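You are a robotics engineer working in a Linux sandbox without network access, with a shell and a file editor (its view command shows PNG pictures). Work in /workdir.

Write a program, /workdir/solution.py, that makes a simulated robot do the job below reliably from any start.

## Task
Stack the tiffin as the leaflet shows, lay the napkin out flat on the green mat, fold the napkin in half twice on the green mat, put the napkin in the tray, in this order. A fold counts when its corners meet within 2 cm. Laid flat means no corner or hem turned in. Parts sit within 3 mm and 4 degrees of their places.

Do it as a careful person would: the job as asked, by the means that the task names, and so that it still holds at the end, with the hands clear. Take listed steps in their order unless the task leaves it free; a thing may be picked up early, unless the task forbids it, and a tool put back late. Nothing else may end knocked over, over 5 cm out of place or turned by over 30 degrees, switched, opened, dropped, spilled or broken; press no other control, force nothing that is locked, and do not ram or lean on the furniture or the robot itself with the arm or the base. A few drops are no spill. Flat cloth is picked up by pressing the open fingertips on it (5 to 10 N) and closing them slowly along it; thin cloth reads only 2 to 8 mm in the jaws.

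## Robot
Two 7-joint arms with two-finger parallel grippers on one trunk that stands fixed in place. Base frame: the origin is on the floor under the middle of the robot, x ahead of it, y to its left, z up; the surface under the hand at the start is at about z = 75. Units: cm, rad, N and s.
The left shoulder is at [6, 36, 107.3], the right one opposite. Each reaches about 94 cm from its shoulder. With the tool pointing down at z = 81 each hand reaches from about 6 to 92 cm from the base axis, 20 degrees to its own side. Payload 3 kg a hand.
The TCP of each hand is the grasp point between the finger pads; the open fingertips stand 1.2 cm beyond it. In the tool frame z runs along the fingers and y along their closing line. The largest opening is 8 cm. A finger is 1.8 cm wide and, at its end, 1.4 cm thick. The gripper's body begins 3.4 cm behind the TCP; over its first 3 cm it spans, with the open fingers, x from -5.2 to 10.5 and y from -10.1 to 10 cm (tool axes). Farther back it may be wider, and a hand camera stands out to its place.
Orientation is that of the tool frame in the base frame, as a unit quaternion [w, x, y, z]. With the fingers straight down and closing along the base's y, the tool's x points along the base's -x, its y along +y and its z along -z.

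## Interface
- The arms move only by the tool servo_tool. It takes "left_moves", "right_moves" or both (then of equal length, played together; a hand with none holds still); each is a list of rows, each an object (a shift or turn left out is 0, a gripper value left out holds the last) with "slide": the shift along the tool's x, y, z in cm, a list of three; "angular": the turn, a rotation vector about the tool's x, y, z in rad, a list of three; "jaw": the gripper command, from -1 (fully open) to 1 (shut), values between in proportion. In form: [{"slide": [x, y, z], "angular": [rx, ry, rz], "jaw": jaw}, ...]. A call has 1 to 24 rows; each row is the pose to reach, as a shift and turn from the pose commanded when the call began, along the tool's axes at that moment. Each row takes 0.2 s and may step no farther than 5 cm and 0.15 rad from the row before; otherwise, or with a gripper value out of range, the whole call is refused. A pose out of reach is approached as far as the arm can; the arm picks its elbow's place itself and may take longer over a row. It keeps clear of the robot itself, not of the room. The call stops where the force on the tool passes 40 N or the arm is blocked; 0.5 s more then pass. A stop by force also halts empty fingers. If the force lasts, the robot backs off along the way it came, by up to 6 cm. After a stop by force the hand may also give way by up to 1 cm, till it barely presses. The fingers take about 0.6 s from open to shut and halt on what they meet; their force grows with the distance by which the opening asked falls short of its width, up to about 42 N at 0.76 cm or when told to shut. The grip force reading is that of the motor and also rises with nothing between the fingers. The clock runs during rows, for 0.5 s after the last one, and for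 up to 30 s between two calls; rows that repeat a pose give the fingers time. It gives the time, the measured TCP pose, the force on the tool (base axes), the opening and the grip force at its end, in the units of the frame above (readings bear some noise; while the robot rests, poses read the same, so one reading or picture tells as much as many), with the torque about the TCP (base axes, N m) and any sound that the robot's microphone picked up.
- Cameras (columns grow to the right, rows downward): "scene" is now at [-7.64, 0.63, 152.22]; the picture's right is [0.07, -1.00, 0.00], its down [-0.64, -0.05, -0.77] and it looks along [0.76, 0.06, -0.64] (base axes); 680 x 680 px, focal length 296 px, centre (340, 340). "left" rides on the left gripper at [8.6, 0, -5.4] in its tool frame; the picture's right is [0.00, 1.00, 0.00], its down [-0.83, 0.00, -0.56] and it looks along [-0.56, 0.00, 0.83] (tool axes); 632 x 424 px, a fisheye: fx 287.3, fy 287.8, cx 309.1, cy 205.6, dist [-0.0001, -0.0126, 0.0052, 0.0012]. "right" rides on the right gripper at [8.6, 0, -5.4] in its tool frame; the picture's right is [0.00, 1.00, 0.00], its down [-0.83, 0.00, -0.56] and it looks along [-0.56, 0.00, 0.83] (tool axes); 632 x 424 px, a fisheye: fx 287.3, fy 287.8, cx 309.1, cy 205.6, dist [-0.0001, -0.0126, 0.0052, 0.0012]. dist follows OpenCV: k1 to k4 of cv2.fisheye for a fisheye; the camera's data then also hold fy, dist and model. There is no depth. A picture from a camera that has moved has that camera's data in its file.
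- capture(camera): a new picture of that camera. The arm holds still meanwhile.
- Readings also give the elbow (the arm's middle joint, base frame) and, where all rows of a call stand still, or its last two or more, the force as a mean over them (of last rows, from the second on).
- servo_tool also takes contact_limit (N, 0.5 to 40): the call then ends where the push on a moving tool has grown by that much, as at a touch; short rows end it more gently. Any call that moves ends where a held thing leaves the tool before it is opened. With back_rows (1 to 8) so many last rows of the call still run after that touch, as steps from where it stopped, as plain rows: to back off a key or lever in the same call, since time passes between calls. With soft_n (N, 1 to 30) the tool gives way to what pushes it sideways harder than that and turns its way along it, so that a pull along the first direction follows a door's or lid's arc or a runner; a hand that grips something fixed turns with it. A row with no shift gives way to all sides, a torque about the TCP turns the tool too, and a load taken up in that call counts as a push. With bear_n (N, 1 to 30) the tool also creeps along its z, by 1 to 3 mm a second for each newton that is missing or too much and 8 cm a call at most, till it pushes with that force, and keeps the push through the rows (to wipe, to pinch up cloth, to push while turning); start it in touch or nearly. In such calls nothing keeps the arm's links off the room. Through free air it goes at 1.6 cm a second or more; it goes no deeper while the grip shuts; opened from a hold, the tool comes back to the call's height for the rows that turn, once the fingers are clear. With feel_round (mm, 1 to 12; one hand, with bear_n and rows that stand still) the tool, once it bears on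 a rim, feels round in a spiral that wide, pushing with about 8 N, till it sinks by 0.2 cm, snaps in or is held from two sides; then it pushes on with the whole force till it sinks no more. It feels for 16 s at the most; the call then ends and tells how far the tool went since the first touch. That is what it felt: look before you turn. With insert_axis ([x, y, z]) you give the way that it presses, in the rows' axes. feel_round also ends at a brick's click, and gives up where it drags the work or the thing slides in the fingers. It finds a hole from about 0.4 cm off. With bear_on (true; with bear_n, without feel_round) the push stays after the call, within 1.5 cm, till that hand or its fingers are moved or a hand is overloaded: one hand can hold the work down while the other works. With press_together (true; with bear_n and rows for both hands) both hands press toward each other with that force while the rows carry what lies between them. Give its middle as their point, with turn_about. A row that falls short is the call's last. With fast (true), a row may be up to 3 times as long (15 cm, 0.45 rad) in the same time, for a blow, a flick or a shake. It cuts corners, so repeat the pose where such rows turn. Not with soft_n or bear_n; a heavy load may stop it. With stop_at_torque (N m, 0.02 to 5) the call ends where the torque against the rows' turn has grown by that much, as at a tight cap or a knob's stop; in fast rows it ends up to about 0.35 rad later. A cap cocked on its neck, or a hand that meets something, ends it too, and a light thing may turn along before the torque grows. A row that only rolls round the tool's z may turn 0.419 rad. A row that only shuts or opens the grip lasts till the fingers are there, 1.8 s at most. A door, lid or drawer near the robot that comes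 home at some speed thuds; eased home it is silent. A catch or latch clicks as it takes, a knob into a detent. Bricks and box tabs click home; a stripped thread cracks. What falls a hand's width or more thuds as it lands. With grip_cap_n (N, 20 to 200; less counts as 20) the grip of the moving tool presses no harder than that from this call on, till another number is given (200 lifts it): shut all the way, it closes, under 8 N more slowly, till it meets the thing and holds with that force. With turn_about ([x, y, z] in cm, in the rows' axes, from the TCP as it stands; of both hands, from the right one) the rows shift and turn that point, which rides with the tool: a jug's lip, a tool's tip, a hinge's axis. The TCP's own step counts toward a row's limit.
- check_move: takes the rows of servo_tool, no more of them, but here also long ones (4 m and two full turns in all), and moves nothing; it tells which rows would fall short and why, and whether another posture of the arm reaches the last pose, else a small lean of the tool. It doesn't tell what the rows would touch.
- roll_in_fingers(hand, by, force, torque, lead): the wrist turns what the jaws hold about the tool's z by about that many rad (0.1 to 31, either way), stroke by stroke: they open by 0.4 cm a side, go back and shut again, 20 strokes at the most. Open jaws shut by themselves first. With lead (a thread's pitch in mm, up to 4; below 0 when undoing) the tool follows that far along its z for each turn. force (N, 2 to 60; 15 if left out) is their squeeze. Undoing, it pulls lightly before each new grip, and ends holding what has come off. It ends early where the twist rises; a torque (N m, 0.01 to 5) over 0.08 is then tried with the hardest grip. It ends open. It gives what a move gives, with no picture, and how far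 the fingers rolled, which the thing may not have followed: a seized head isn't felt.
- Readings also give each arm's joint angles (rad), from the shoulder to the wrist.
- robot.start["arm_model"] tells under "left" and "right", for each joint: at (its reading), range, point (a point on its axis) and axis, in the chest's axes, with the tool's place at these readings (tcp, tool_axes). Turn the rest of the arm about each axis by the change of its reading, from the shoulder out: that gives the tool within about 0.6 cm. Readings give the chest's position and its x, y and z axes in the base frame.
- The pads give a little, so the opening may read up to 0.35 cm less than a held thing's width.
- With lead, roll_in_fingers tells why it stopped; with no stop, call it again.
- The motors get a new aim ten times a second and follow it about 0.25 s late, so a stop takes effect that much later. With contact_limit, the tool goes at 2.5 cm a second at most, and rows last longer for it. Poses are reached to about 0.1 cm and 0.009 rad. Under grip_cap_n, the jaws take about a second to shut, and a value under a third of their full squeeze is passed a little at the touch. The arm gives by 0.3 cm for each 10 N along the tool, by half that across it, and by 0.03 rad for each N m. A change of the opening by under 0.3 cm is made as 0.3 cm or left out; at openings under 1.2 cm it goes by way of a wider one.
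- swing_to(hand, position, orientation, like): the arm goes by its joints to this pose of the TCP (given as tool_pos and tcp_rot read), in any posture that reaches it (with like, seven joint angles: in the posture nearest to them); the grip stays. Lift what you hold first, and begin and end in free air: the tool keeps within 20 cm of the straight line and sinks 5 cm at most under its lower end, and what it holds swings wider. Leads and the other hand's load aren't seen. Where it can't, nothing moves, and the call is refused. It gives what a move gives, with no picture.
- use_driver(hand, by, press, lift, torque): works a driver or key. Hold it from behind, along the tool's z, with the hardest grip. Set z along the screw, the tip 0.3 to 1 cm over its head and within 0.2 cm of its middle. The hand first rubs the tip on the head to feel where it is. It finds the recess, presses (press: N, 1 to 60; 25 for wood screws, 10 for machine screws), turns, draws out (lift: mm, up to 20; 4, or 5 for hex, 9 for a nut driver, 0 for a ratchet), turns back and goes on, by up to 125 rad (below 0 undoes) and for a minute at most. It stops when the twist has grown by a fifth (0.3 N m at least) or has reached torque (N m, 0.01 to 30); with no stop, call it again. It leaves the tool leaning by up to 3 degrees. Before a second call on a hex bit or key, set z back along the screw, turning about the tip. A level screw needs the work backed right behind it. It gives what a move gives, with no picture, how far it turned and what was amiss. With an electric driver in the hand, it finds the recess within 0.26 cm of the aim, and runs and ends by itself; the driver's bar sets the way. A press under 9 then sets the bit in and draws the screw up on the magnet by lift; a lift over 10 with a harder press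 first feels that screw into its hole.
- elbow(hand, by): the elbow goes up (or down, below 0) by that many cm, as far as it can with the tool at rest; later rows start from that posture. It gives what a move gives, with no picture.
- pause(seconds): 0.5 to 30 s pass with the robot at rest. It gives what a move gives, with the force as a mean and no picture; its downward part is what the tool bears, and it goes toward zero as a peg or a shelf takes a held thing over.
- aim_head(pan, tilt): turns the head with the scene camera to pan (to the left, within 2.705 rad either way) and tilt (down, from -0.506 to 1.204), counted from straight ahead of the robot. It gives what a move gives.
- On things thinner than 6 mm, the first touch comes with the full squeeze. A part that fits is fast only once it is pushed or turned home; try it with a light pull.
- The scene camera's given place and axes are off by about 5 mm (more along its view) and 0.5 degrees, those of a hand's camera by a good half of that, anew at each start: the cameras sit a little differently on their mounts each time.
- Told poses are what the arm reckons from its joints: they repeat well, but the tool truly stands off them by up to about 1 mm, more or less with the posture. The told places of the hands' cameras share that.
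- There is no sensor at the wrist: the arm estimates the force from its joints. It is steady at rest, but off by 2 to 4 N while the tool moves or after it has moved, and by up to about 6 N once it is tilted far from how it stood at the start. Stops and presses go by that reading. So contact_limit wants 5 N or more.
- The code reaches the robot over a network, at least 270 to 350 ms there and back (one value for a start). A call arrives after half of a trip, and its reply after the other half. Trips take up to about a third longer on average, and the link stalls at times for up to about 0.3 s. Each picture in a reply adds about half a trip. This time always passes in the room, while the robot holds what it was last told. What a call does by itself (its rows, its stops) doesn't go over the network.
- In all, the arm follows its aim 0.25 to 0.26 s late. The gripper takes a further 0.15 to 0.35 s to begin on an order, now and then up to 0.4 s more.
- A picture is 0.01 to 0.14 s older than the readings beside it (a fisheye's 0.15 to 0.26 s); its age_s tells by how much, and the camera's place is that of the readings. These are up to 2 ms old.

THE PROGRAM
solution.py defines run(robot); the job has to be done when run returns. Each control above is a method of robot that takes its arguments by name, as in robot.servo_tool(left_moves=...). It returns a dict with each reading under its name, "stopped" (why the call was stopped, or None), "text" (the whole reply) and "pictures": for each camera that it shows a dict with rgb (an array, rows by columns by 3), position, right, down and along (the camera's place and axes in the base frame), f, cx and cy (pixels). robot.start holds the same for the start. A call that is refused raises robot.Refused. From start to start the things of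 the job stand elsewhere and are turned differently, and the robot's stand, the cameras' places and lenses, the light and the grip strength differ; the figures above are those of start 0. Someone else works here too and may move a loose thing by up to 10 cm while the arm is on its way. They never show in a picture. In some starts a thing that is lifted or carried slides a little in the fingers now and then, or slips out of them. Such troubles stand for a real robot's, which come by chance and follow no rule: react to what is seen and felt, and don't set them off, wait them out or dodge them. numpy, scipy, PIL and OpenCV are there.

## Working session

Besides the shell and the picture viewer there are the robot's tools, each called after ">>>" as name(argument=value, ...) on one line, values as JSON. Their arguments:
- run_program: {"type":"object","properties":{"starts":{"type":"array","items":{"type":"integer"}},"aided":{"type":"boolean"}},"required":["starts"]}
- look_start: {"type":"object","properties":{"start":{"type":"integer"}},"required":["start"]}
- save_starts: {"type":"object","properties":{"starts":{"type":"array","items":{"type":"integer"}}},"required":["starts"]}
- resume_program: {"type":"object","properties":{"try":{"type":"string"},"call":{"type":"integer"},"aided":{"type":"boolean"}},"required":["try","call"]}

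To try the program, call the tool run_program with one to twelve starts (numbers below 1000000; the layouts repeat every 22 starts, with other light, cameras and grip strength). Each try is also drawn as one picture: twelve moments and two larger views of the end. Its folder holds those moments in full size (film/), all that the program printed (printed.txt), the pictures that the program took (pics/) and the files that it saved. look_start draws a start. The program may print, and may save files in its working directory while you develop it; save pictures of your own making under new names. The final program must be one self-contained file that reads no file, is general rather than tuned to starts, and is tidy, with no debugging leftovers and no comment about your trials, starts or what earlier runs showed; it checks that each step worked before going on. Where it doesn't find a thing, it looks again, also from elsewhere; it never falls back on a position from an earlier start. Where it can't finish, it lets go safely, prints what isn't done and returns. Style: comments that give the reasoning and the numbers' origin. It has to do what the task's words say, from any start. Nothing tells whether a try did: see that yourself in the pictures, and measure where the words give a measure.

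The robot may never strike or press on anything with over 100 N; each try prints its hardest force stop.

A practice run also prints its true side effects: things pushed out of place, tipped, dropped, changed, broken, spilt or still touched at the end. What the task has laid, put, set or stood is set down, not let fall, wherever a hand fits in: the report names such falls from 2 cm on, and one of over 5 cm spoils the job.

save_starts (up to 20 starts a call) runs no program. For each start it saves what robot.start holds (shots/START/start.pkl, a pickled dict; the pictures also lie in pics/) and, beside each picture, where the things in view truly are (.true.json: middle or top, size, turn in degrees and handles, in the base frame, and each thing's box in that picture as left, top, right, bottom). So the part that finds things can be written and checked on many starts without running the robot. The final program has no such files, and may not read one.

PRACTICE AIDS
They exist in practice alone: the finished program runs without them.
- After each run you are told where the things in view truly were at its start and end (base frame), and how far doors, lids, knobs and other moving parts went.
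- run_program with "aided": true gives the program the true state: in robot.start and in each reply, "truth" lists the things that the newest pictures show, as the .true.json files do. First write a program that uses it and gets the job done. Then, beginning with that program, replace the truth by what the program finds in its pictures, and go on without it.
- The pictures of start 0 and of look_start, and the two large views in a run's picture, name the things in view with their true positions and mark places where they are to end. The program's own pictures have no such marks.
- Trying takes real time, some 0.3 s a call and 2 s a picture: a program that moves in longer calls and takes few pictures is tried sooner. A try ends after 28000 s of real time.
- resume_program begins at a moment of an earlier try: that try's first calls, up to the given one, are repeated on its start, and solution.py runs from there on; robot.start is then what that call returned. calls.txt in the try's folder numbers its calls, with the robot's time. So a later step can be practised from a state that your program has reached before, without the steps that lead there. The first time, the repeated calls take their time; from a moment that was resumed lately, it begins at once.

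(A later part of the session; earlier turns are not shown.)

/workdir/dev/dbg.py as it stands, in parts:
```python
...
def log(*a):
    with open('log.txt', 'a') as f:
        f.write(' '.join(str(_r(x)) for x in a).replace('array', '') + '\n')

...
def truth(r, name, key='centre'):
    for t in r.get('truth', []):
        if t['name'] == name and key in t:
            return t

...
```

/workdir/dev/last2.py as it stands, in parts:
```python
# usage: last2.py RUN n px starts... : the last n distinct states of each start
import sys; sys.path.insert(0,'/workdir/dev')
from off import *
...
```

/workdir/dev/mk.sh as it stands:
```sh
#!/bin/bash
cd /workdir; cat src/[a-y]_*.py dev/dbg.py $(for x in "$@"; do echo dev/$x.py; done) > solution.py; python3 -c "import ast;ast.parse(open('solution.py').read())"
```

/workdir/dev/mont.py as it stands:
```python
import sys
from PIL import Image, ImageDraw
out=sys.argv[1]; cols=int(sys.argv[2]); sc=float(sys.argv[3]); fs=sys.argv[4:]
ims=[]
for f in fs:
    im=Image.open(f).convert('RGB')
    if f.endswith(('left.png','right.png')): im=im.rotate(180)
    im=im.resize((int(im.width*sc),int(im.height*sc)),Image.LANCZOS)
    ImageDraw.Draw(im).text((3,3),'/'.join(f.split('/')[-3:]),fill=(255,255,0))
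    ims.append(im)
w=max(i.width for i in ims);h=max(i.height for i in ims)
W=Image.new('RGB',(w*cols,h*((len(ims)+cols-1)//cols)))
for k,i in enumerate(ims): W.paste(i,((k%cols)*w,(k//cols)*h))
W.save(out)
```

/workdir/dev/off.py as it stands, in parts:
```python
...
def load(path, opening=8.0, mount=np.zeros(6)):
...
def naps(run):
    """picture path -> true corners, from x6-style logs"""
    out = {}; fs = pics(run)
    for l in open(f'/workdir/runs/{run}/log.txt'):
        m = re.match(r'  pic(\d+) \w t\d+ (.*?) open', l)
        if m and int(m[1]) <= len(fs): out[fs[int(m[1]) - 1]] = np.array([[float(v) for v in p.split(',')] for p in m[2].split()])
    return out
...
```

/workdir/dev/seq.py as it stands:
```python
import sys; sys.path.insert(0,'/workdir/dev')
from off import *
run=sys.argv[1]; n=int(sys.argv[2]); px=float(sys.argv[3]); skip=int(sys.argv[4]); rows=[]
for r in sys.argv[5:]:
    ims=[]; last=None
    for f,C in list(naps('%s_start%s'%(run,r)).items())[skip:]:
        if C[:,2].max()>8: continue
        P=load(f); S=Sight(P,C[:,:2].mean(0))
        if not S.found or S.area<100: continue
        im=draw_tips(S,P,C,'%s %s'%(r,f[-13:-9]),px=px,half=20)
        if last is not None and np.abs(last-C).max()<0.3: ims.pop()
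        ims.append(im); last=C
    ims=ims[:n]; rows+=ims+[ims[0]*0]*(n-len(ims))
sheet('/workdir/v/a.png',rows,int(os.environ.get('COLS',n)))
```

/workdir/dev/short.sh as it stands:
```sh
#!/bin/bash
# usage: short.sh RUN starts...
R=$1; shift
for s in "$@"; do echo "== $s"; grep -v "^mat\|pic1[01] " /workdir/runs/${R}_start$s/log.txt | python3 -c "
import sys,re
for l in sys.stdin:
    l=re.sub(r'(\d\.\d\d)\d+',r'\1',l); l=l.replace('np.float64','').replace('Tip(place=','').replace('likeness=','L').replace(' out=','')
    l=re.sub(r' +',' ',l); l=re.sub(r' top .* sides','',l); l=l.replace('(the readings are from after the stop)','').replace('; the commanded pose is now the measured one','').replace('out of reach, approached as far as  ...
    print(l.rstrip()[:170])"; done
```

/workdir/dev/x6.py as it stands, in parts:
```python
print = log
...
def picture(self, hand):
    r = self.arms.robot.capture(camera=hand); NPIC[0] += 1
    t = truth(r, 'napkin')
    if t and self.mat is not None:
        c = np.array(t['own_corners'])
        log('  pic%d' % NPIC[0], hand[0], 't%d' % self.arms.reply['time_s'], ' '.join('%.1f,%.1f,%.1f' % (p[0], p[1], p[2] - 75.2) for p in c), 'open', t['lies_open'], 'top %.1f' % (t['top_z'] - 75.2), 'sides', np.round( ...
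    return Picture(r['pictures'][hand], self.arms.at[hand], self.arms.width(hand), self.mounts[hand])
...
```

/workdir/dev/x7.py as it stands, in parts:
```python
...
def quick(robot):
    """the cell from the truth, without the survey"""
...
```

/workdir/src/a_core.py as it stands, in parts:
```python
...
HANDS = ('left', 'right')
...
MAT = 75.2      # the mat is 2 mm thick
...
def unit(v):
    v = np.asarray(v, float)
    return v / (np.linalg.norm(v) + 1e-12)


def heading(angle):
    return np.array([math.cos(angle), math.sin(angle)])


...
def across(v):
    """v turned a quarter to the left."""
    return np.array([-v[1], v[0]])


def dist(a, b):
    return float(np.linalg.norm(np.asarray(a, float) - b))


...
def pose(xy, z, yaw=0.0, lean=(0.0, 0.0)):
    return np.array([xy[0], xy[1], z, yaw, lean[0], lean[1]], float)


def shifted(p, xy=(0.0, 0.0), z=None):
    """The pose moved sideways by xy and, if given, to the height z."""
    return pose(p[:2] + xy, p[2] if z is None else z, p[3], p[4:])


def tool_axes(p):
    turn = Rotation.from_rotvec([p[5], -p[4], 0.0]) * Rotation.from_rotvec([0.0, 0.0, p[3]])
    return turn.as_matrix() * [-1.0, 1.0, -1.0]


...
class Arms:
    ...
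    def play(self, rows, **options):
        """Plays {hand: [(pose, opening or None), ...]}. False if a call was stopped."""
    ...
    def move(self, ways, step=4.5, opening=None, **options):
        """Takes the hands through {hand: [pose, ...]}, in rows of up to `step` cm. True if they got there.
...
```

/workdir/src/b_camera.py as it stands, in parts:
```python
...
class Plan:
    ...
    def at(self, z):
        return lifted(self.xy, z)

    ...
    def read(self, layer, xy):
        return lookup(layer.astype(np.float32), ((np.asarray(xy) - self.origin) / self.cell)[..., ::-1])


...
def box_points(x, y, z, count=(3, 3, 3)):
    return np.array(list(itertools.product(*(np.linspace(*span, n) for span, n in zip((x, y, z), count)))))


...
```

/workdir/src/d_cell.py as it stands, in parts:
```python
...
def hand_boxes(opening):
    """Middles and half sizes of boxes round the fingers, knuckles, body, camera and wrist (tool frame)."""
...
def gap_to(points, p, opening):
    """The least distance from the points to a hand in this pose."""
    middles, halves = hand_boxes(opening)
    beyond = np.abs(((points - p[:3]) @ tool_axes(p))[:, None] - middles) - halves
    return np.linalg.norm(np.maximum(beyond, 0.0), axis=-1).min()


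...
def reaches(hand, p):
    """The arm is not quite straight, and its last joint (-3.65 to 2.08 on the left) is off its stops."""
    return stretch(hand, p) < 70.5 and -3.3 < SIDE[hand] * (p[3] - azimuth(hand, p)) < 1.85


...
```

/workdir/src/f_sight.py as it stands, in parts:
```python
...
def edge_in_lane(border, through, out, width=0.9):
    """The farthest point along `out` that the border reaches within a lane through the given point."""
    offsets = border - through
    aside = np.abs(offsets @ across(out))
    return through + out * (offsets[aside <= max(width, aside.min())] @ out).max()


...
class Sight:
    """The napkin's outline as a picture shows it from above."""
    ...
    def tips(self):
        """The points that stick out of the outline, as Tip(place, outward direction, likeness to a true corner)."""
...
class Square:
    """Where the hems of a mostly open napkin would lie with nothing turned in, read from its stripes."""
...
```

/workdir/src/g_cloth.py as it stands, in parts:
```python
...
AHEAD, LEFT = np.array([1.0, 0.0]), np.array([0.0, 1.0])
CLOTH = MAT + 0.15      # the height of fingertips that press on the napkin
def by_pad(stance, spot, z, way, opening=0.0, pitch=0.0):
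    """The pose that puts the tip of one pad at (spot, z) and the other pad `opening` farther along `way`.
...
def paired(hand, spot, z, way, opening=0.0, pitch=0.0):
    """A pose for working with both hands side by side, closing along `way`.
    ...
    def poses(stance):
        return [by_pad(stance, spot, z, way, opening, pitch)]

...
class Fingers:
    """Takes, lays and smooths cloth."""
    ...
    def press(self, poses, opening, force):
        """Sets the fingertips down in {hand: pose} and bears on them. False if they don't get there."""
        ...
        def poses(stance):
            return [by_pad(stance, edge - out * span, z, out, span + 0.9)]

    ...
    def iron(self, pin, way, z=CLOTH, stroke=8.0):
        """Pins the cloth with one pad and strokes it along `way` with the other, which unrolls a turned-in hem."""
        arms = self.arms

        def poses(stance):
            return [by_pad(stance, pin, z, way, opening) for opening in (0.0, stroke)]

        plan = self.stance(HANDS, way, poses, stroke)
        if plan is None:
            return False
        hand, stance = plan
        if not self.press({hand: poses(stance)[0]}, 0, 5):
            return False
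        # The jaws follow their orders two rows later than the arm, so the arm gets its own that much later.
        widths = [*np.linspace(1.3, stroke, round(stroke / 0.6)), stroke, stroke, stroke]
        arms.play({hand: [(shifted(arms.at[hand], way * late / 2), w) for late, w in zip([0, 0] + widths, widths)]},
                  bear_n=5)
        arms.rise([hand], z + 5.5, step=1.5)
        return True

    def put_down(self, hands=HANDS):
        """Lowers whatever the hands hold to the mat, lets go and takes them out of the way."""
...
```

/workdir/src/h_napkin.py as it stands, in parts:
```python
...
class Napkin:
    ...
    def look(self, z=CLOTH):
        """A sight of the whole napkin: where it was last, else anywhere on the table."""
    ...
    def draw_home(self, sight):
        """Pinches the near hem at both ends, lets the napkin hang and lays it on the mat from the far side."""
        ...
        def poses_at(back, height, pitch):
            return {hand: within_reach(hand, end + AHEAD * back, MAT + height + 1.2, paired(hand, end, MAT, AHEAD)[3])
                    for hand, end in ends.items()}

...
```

View /workdir/v/a.png

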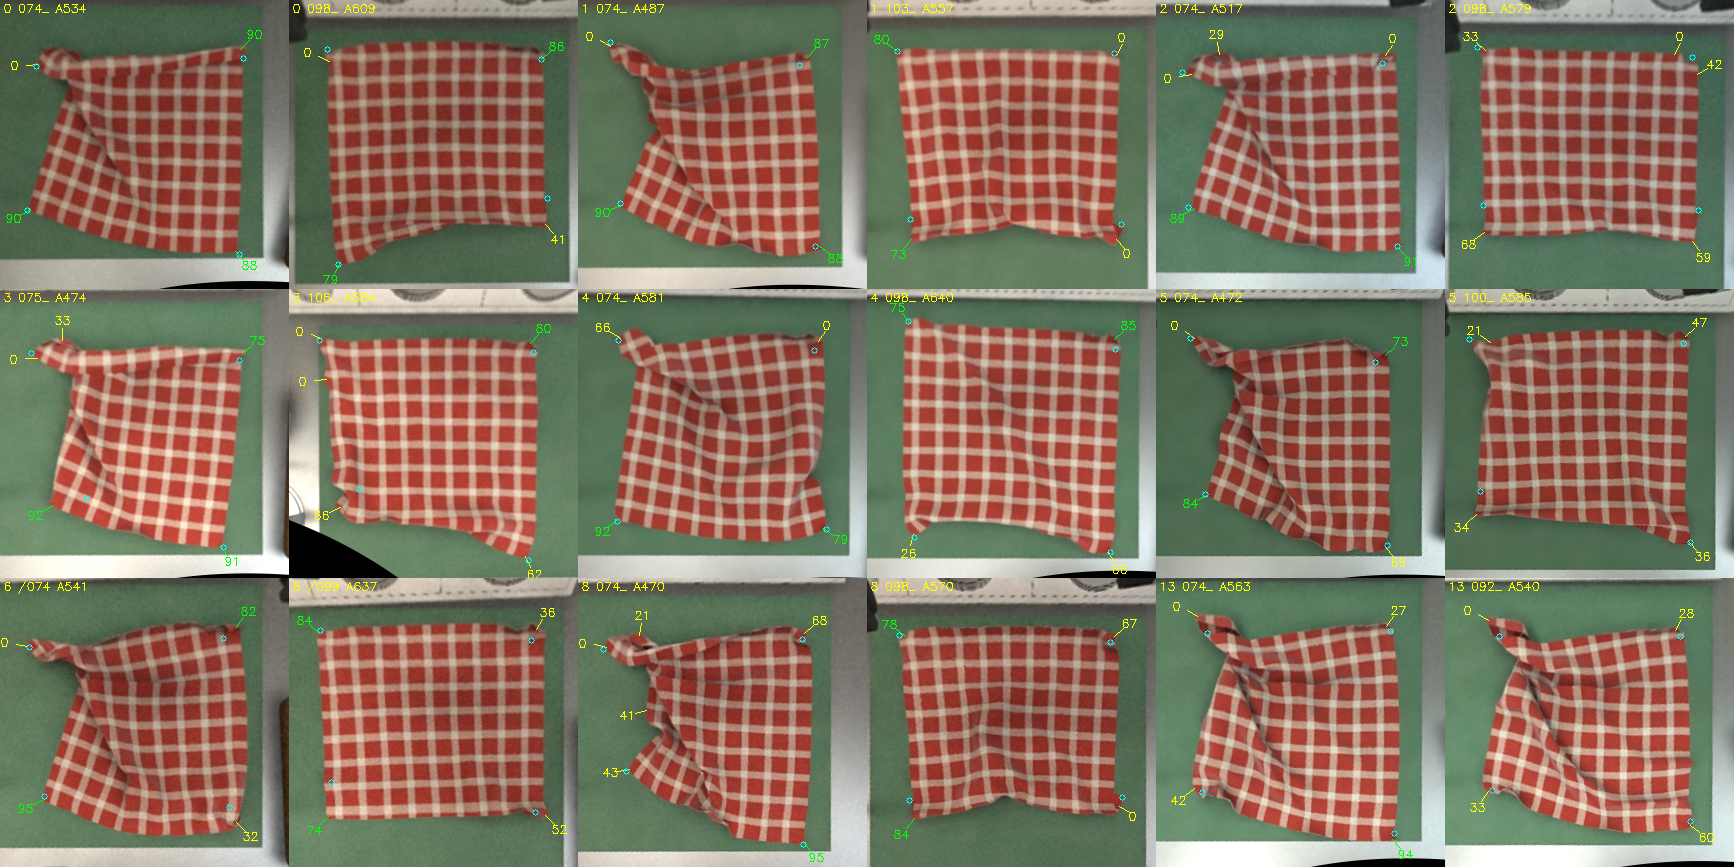

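```bash
cd /workdir; for s in 0 1 2 4 5 6 8; do echo $s $(grep capture runs/056_start$s/calls.txt | tail -2); done; python3 - <<'E'
s=open('src/g_cloth.py').read()
s=s.replace("return [by_pad(stance, pin, z, way, opening) for opening in (0.0, stroke)]","return [by_pad(stance, pin, z, way, opening, 0.035) for opening in (0.0, stroke)]")
s=s.replace('''        if not self.press({hand: poses(stance)[0]}, 0, 5):''','''        if not self.press({hand: poses(stance)[0]}, 0, 6):''')
s=s.replace('''        arms.play({hand: [(shifted(arms.at[hand], way * late / 2), w) for late, w in zip([0, 0] + widths, widths)]},
                  bear_n=5)''','''        arms.play({hand: [(arms.at[hand] + by_pad(stance, pin, z, way, late, 0.035) - poses(stance)[0], w)
                          for late, w in zip([0, 0] + widths, widths)]}, bear_n=6)''')
open('src/g_cloth.py','w').write(s)
E
cat > dev/y2.py <<'E'
LIMIT = 9999
def both(cell):
    for h in HANDS: cell.picture(h)
def show(n):
    s = n.look(); q = Square(s); log('square', s.area, q.fit, q.excess, q.gaps.reshape(4, -1).max(1)); return s, q
def main(robot):
    global SHAKE
    cell, n = quick(robot); a = cell.arms; F = n.fingers
    SHAKE = False
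    n.place = np.array(truth(robot.start, 'napkin')['own_corners'])[:, :2].mean(0)
    s, q = show(n)
    if START == 0:
        c = s.border[np.argmax(s.border @ (1, -1))]
        for dy in (1.5, 8, 14.5):
            e = edge_in_lane(s.border, c + (0, dy), AHEAD)
            log('iron', e, F.iron(e - AHEAD * 4.3, AHEAD)); cell.picture('left' if a.at['left'][2] < 90 else 'right')
        s, q = show(n)
    else:
        op = Fingers.open_pinch
        def lay(self, poses_at, hang, run_up):
            start = poses_at(hang + run_up, hang + 3.0, 0.0)
            both(cell)
            a.move({hand: [shifted(a.at[hand], z=p[2]), p, p, p, p] for hand, p in start.items()}, step=2.5)
            for pts in (((hang + run_up - 1.0, hang + 1.0, 0.0), (0.57 * hang, 0.46 * hang + 1, 0.6), (-1.0, 4.0, 0)), ((-1.0, 1.3, 0),), ((1.5, 0.6, 0),)):
                a.move({hand: [poses_at(*pt)[hand] for pt in pts] for hand in HANDS}, step=1.5)
                cell.picture('right')
            return True
        Fingers.lay = lay
        def open_pinch(self, *k):
            op(self, *k); cell.picture('right')
        Fingers.open_pinch = open_pinch
        n.draw_home(s); F.put_down(); show(n)
E
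dev/mk.sh x6 x7 y2
```

```text
0 53 153.1 s capture 72 210.8 s capture
1 53 150.4 s capture 76 217.9 s capture
2 53 150.0 s capture 72 206.6 s capture
4 53 150.9 s capture 72 208.9 s capture
5 53 151.4 s capture 74 217.4 s capture
6 53 151.8 s capture 73 211.6 s capture
8 53 149.6 s capture 72 208.4 s capture
```

>>> resume_program(try="056_start0", call=53, aided=true)

```text
start 0: the program ran to its end; ended at 210 s after 26 calls; force stops 0; side effects: none; picture: runs/057_start0/film.png
truly, at the start (base frame, cm): rice tin middle [54.9, 39.4, 77.3], turned -90.0 degrees; dal tin middle [72.2, 27.0, 77.3], turned -91.0 degrees; stew tin middle [66.4, 43.2, 77.3], turned -89.0 degrees; tiffin lid middle [85.0, 38.6, 76.7], turned -87.0 degrees; napkin middle [84.3, -33.9, 76.7], its own corners [[83.0, -24.0, 75.3], [88.5, -30.8, 75.1], [91.6, -40.3, 75.1], [76.8, -33.1, 75.1]], 26% lying open; green mat top [66.5, 2.5, 75.2], turned 90.0 degrees; tray top [56.5, -30.0, 75.5], turned -106.0 degrees; tiffin carrier middle [58.7, 27.0, 82.0], turned -90.0 degrees; tray middle [56.5, -30.0, 76.4], turned -106.0 degrees; spice scoop middle [59.0, 58.0, 75.5], turned -20.0 degrees; salt cup middle [58.0, 66.5, 77.0], turned -90.0 degrees
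truly, at the end (base frame, cm): rice tin middle [54.9, 39.4, 77.3], turned -90.0 degrees; dal tin middle [72.2, 27.0, 77.3], turned -91.0 degrees; stew tin middle [66.4, 43.2, 77.3], turned -89.0 degrees; tiffin lid middle [85.0, 38.6, 76.7], turned -87.0 degrees; napkin middle [65.7, 0.8, 75.5], its own corners [[51.3, -11.8, 75.4], [56.6, 14.8, 75.4], [73.8, 12.9, 76.2], [76.8, -11.7, 76.5]], 82% lying open; green mat top [66.5, 2.5, 75.2], turned 90.0 degrees; tray top [56.5, -30.0, 75.5], turned -106.0 degrees; tiffin leaflet middle [93.7, 4.5, 88.3], turned -90.0 degrees; tiffin carrier middle [58.7, 27.0, 82.0], turned -90.0 degrees; salt cup middle [58.0, 66.5, 77.0], turned -90.0 degrees; tray middle [56.5, -30.0, 76.4], turned -106.0 degrees; spice scoop middle [59.0, 58.0, 75.5], turned -20.0 degrees; turmeric cup middle [58.0, 75.5, 77.0], turned -90.0 degrees
```

>>> resume_program(try="056_start2", call=53, aided=true)

```text
start 2: the program ran to its end; ended at 215 s after 29 calls; force stops 0; side effects: none; picture: runs/058_start2/film.png
truly, at the start (base frame, cm): rice tin middle [56.4, 43.0, 77.3], turned -68.0 degrees; dal tin middle [72.5, 27.0, 77.3], turned -90.0 degrees; stew tin middle [70.7, 41.3, 77.3], turned -95.0 degrees; tiffin lid middle [84.5, 35.0, 76.7], turned -77.0 degrees; napkin middle [84.3, -33.9, 76.7], its own corners [[83.0, -24.0, 75.3], [88.5, -30.8, 75.1], [91.6, -40.3, 75.1], [76.8, -33.1, 75.1]], 26% lying open; green mat top [66.5, 2.5, 75.2], turned 90.0 degrees; tray top [59.4, -30.8, 75.5], turned -108.0 degrees; tray middle [59.4, -30.8, 76.4], turned -108.0 degrees; tiffin carrier middle [58.7, 27.0, 82.0], turned -90.0 degrees
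truly, at the end (base frame, cm): rice tin middle [56.4, 43.0, 77.3], turned -68.0 degrees; dal tin middle [72.5, 27.0, 77.3], turned -90.0 degrees; stew tin middle [70.7, 41.3, 77.3], turned -95.0 degrees; tiffin lid middle [84.5, 35.0, 76.7], turned -77.0 degrees; napkin middle [65.8, 2.2, 75.6], its own corners [[52.9, -11.1, 75.6], [52.5, 14.5, 75.7], [79.1, 16.2, 75.8], [78.6, -10.6, 75.5]], 88% lying open; green mat top [66.5, 2.5, 75.2], turned 90.0 degrees; tray top [59.4, -30.8, 75.5], turned -108.0 degrees; tiffin leaflet middle [93.7, 4.5, 88.3], turned -90.0 degrees; tiffin carrier middle [58.7, 27.0, 82.0], turned -90.0 degrees; salt cup middle [58.0, 66.5, 77.0], turned -90.0 degrees; tray middle [59.4, -30.8, 76.4], turned -108.0 degrees; spice scoop middle [59.0, 58.0, 75.5], turned -20.0 degrees; turmeric cup middle [58.0, 75.5, 77.0], turned -90.0 degrees
```

```bash
cd /workdir; ls -ld --time-style=full-iso runs/05[78]* ; dev/short.sh 057 0; dev/short.sh 058 2; rm -f v/a.png; python3 dev/mont.py v/a.png 4 0.66 $(ls runs/057_start0/pics/*.png | tail -5) $(ls runs/058_start2/pics/*.png | tail -7)
```

```text
drwxr-xr-x 4 agent agent 4096 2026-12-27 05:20:22.090971787 +0000 runs/057_start0
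drwxr-xr-x 4 agent agent 4096 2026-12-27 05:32:46.955007396 +0000 runs/058_start2
== 0
 pic1 r t154 51.1,-11.6,0.2 56.6,14.8,0.2 74.6,13.7,0.5 75.6,-12.1,0.3 open 0.78 [27. 18. 25.8 24.5] max 34.5
square 534.26 0.76 0.35 [3.22 0.52 4.41 3.83]
iron [ 76.72 -10.55] True
 pic2 r t173 51.3,-11.8,0.2 56.6,14.8,0.2 74.2,13.2,0.8 77.0,-12.0,1.3 open 0.82 [27.1 17.7 25.4 25.7] max 33.9
iron [75.47 -4.05] True
 pic3 r t188 51.3,-11.8,0.2 56.6,14.8,0.2 74.2,13.2,0.8 76.8,-11.7,1.3 open 0.82 [27.1 17.7 25. 25.5] max 33.9
iron [74.47 2.45] True
 pic4 r t202 51.3,-11.8,0.2 56.6,14.8,0.2 73.8,12.9,1.0 76.8,-11.7,1.3 open 0.82 [27.1 17.3 24.8 25.5] max 33.4
 pic5 r t208 51.3,-11.8,0.2 56.6,14.8,0.2 73.8,12.9,1.0 76.8,-11.7,1.3 open 0.82 [27.1 17.3 24.8 25.5] max 33.4
square 580.03 0.76 0.27 [2.98 0.44 1.87 3.68]
== 2
 pic1 r t151 53.6,-12.6,0.8 58.4,13.5,0.1 75.3,14.3,0.3 76.4,-10.7,1.5 open 0.74 [26.5 16.9 25.1 22.9] max 34.6
square 517.84 0.73 0.02 [3.86 1.45 4.28 4.33]
draw_home {'left': ([58.43, 12.88]), 'right': ([ 53.3, -12.5])} {'left': (6.7), 'right': (6.7)}
 . gather True (0.17 0.18)
tight 21.56 23.03 (1.0 -1.3 0.4) (0.5 -0.1 -0.6)
 pic2 l t174 57.0,-12.2,20.8 58.0,15.2,20.7 59.4,15.6,1.2 58.3,-10.8,1.6 open 0.08 [27.4 19.6 26.4 19.3] max 34.1
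 pic3 r t174 57.0,-12.2,20.8 58.0,15.2,20.7 59.5,15.7,1.2 58.7,-10.8,1.6 open 0.09 [27.4 19.6 26.5 19.3] max 34.2
 pic4 r t185 56.2,-11.5,1.5 57.0,15.2,1.2 79.1,16.2,0.6 78.7,-10.6,0.3 open 0.79 [26.7 22.1 26.8 22.5] max 36.0
 pic5 r t187 56.0,-10.8,0.1 56.9,14.7,0.1 79.1,16.2,0.6 78.7,-10.6,0.3 open 0.81 [25.5 22.3 26.8 22.7] max 35.5
 pic6 r t189 57.5,-11.4,0.8 57.4,14.6,1.0 79.1,16.2,0.6 78.7,-10.6,0.3 open 0.78 [26. 21.8 26.8 21.2] max 35.0
 pic7 r t199 52.9,-11.1,0.4 52.5,14.5,0.5 79.1,16.2,0.6 78.6,-10.6,0.3 open 0.88 [25.6 26.7 26.8 25.7] max 37.8
 pic8 r t214 52.9,-11.1,0.4 52.5,14.5,0.5 79.1,16.2,0.6 78.6,-10.6,0.3 open 0.88 [25.6 26.7 26.8 25.7] max 37.8
square 634.99 0.91 0.2 [3.55 1.3 2.11 0.93]
```

View /workdir/v/a.png

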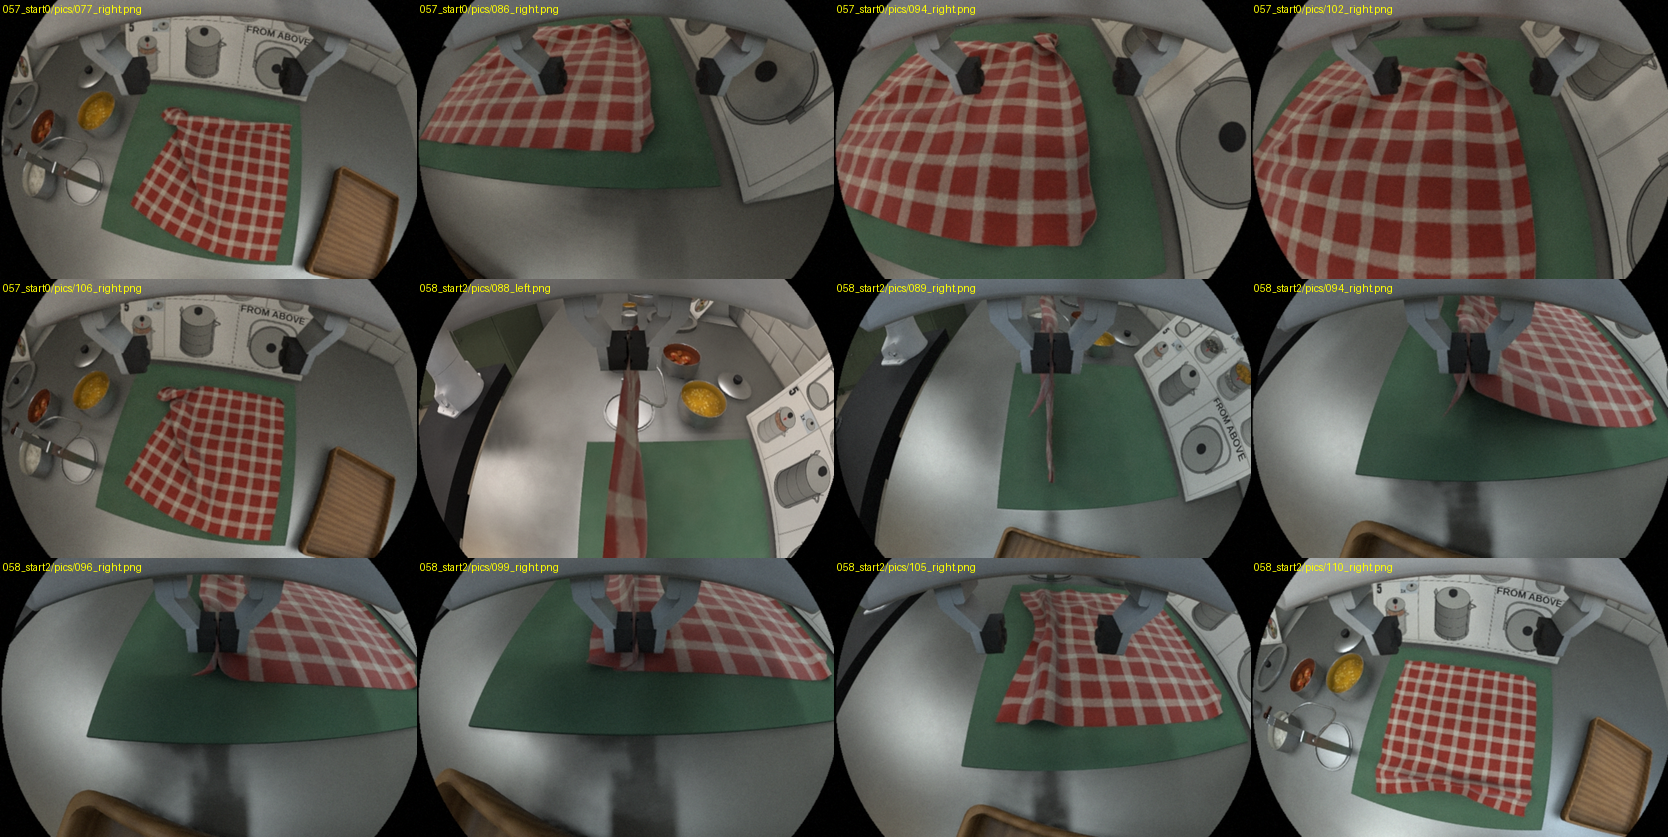

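```bash
cd /workdir; dev/short.sh 056 10 15 19 | grep -v "pic[12] " | cut -c1-150; rm -f v/a.png; python3 dev/seq.py 056 4 6.5 2 10 15 19
```

```text
== 10
> open_up
tip right ([ 83.02 -24.38] [-0.78 0.63] 0.77)
 . gather True (8.0 0.42)
 pic3 l t38 47.6,-10.4,5.5 51.9,-4.7,2.7 67.6,-4.4,0.1 53.3,0.4,0.1 open 0.3 [ 7.7 15.9 15.1 13.4] max 21.6
tips 190.13 ((1.34 0.0) (21.58 0.73) (23.52 0.88) (14.06 0.54))
second ([67.55 -5.24] [0.83 0.55] 0.88) [65.32 -6.16 76.55 0.27 0. 0. ] 4.5
 . gather True (0.25 0.24)
tight 21.48 28.53 (-0.1 -4.3 0.0) (0.6 3.3 0.1)
 . lay True (0.25 0.24)
 pic4 r t90 79.9,-19.2,0.2 61.8,-8.5,0.2 76.3,14.1,2.7 58.4,-3.7,0.1 open 0.43 [21. 27. 25.4 26.5] max 33.6
tips 286.38 ((23.81 0.83) (31.72 0.51) (28.58 0.34) (9.64 0.46) (3.58 0.28))
second ([58.42 -4. ] [-1. -0.01] 0.83) [61.06 -3.28 76.55 0.77 0. 0. ] 4.5
 . gather True (0.25 0.74)
 !! 115.9 ['stopped in row 17 (left hand): the held thing left the tool']
tight 21.77 27.54 (1.0 -1.7 0.3) (0.5 -2.0 -2.5)
 . lay True (0.1 0.26)
 pic5 r t154 53.7,-17.6,2.0 45.6,-9.1,0.0 55.1,-7.3,0.6 76.2,-15.4,2.3 open 0.4 [11.9 9.7 22.7 22.6] max 31.3
 pic6 r t157 53.7,-17.6,2.0 45.6,-9.1,0.0 55.1,-7.3,0.6 76.2,-15.4,2.3 open 0.4 [11.9 9.7 22.7 22.6] max 31.3
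GIVEUP time
== 15
> open_up
tip right ([ 82.98 -24.44] [-0.79 0.61] 0.8)
 . gather True (8.01 0.24)
 pic3 l t38 45.7,-10.9,4.2 53.9,-7.1,1.1 65.6,-0.9,0.1 51.4,-2.5,0.0 open 0.33 [ 9.6 13.3 14.3 11. ] max 22.6
tips 216.07 ((3.12 0.0) (3.01 0.31) (6.57 0.38) (19.99 0.51) (22.81 0.7) (13.1 0.29))
second ([65.59 -1.85] [0.88 0.48] 0.7) [64.26 -4.69 76.55 0.44 0. 0. ] 4.5
 . gather True (0.17 0.22)
tight 20.56 27.18 (-0.8 -2.5 -0.2) (1.0 2.3 -0.5)
 . lay True (0.19 0.22)
 pic4 r t89 77.1,-19.8,-0.1 73.5,-4.8,0.0 75.8,15.0,1.6 59.9,-1.4,0.1 open 0.41 [15.4 20. 22.9 25.2] max 34.9
tips 278.23 ((32.62 0.0) (31.31 0.19) (17.15 0.18) (10.84 0.3) (5.34 0.65) (20.66 0.8))
 pic5 r t107 77.1,-19.8,-0.1 73.6,-4.8,0.1 75.3,14.8,1.4 60.0,-1.4,0.1 open 0.44 [15.4 19.7 22.3 25.1] max 34.7
 pic6 r t110 77.1,-19.8,-0.1 73.6,-4.8,0.1 75.3,14.8,1.4 60.0,-1.4,0.1 open 0.44 [15.4 19.7 22.3 25.1] max 34.7
GIVEUP time
== 19
> open_up
tip right ([ 75.05 -13.84] [-0.92 0.38] 0.76)
 . gather True (7.99 0.23)
 pic3 l t37 54.0,25.0,0.6 62.1,19.3,0.1 49.3,14.0,-0.1 38.4,9.2,2.4 open 0.39 [ 9.9 13.9 12.2 22.3] max 25.9
tips 267.06 ((1.88 0.27) (13.4 0.42) (20.16 0.41) (26.61 0.01) (26.72 0.5) (23.9 0.72))
second ([55.04 24.57] [0.25 0.97] 0.72) [53.7 22.47 76.55 0.74 0. 0. ] 4.5
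 . gather True (0.63 0.23)
tight 21.79 23.8 (0.5 -2.2 -0.7) (0.1 1.7 0.2)
 . lay True (0.63 0.23)
 pic4 r t85 76.0,34.0,1.7 55.2,34.1,0.1 54.0,7.1,0.1 74.2,11.3,0.1 open 0.78 [20.9 27. 20.6 22.8] max 34.8
tips 514.23 ((32.81 0.95) (24.64 0.28) (6.49 0.67) (5.59 0.73) (19.89 0.84))
second ([54.3 7.5] [-0.73 -0.68] 0.95) [55.46 9.66 76.55 0.87 0. 0. ] 4.05
 . gather True (0.63 0.2)
tight 30.3 30.32 (0.9 0.8 -0.3) (1.2 -0.5 -0.1)
 . lay True (0.23 0.2)
 pic5 l t145 75.6,34.3,0.6 57.6,21.9,0.1 76.8,3.8,0.5 62.6,18.4,0.0 open 0.42 [21.9 26.4 20.4 20.5] max 30.5
GIVEUP time
```

View /workdir/v/a.png

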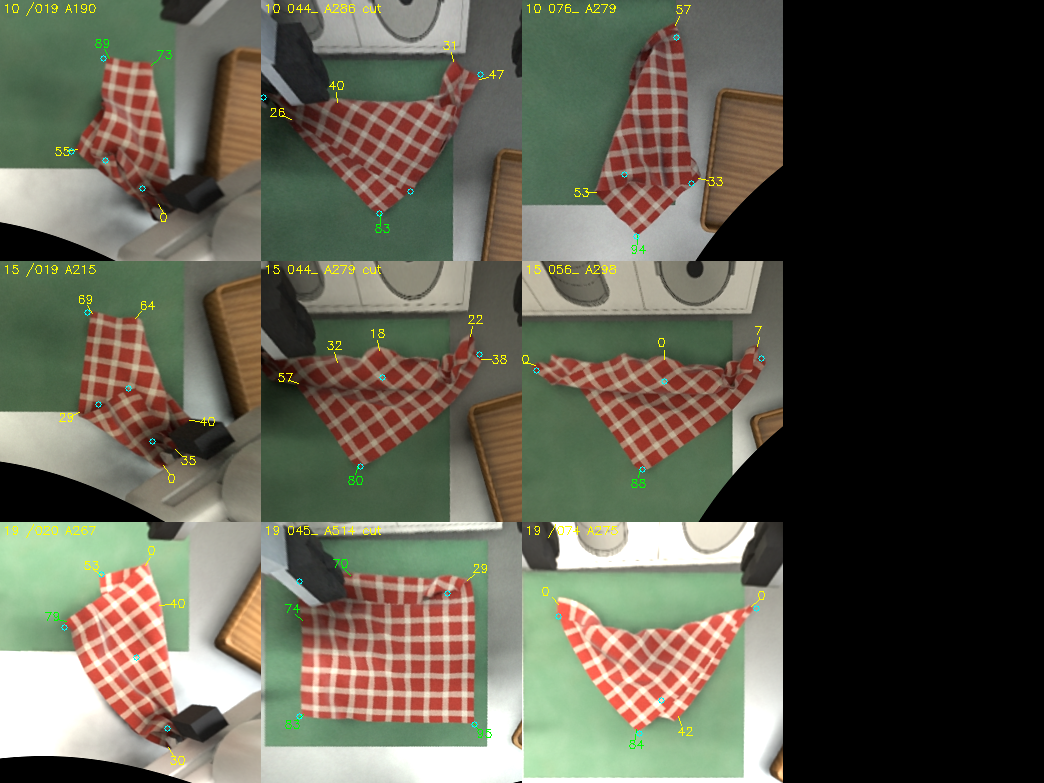

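```bash
cd /workdir; cat > dev/t16.py <<'E'
import sys; sys.path.insert(0,'/workdir/dev')
from off import *
for run,k,y0 in (('053_start7',3,12.5),('053_start9',3,12.5),('056_start15',3,2.5),('056_start2',3,2.5)):
    f,C=list(naps(run).items())[k]; P=load(f); S=Sight(P,C[:,:2].mean(0))
    holder=pose((75.55,y0+10),MAT+3,1.1,heading(1.1)*-0.12)
    tip=max(S.tips(),key=lambda t:t.likeness)
    line=unit(tip.place-holder[:2]); out=across(line)*np.sign(across(line)@(tip.place-S.centre))
    pts=np.concatenate([m+h*box_points(*[(-1,1)]*3,count=(5,9,3)) for m,h in zip(*hand_boxes(8))])
    for inset in (2.4,1.8):
      edge=edge_in_lane(S.border,tip.place-line*inset,out,0.5)
      for lean in (0,0.15,0.25):
        p=paired('right',edge-out*4.5,CLOTH,out,5.4); p=by_pad(pose((0,0),0,p[3],heading(p[3])*lean),edge-out*4.5,CLOTH,out,5.4)
        print(run,inset,lean,round(dist(tip.place,holder[:2]),1),round(dist(p[:2],holder[:2]),1),round(p[3],2),round(gap_to(holder[:3]+pts@tool_axes(holder).T,p,8),1),reaches('right',p))
E
python3 dev/t16.py
```

```text
053_start7 2.4 0 21.1 18.8 0.76 2.9 True
053_start7 2.4 0.15 21.1 19.0 0.76 3.9 True
053_start7 2.4 0.25 21.1 19.1 0.76 4.5 True
053_start7 1.8 0 21.1 19.4 0.76 3.5 True
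053_start7 1.8 0.15 21.1 19.6 0.76 4.5 True
053_start7 1.8 0.25 21.1 19.7 0.76 5.0 True
053_start9 2.4 0 22.1 19.7 0.68 3.8 True
053_start9 2.4 0.15 22.1 19.9 0.68 4.9 True
053_start9 2.4 0.25 22.1 20.0 0.68 5.4 True
053_start9 1.8 0 22.1 20.3 0.68 4.4 True
053_start9 1.8 0.15 22.1 20.5 0.68 5.5 True
053_start9 1.8 0.25 22.1 20.6 0.68 6.0 True
056_start15 2.4 0 20.6 18.2 0.72 2.3 True
056_start15 2.4 0.15 20.6 18.4 0.72 3.4 True
056_start15 2.4 0.25 20.6 18.5 0.72 3.9 True
056_start15 1.8 0 20.6 18.8 0.72 2.9 True
056_start15 1.8 0.15 20.6 19.0 0.72 4.0 True
056_start15 1.8 0.25 20.6 19.1 0.72 4.5 True
056_start2 2.4 0 24.0 21.6 0.71 5.7 True
056_start2 2.4 0.15 24.0 21.8 0.71 6.8 True
056_start2 2.4 0.25 24.0 21.9 0.71 7.3 True
056_start2 1.8 0 24.0 22.2 0.71 6.3 True
056_start2 1.8 0.15 24.0 22.4 0.71 7.4 True
056_start2 1.8 0.25 24.0 22.5 0.71 7.8 True
```

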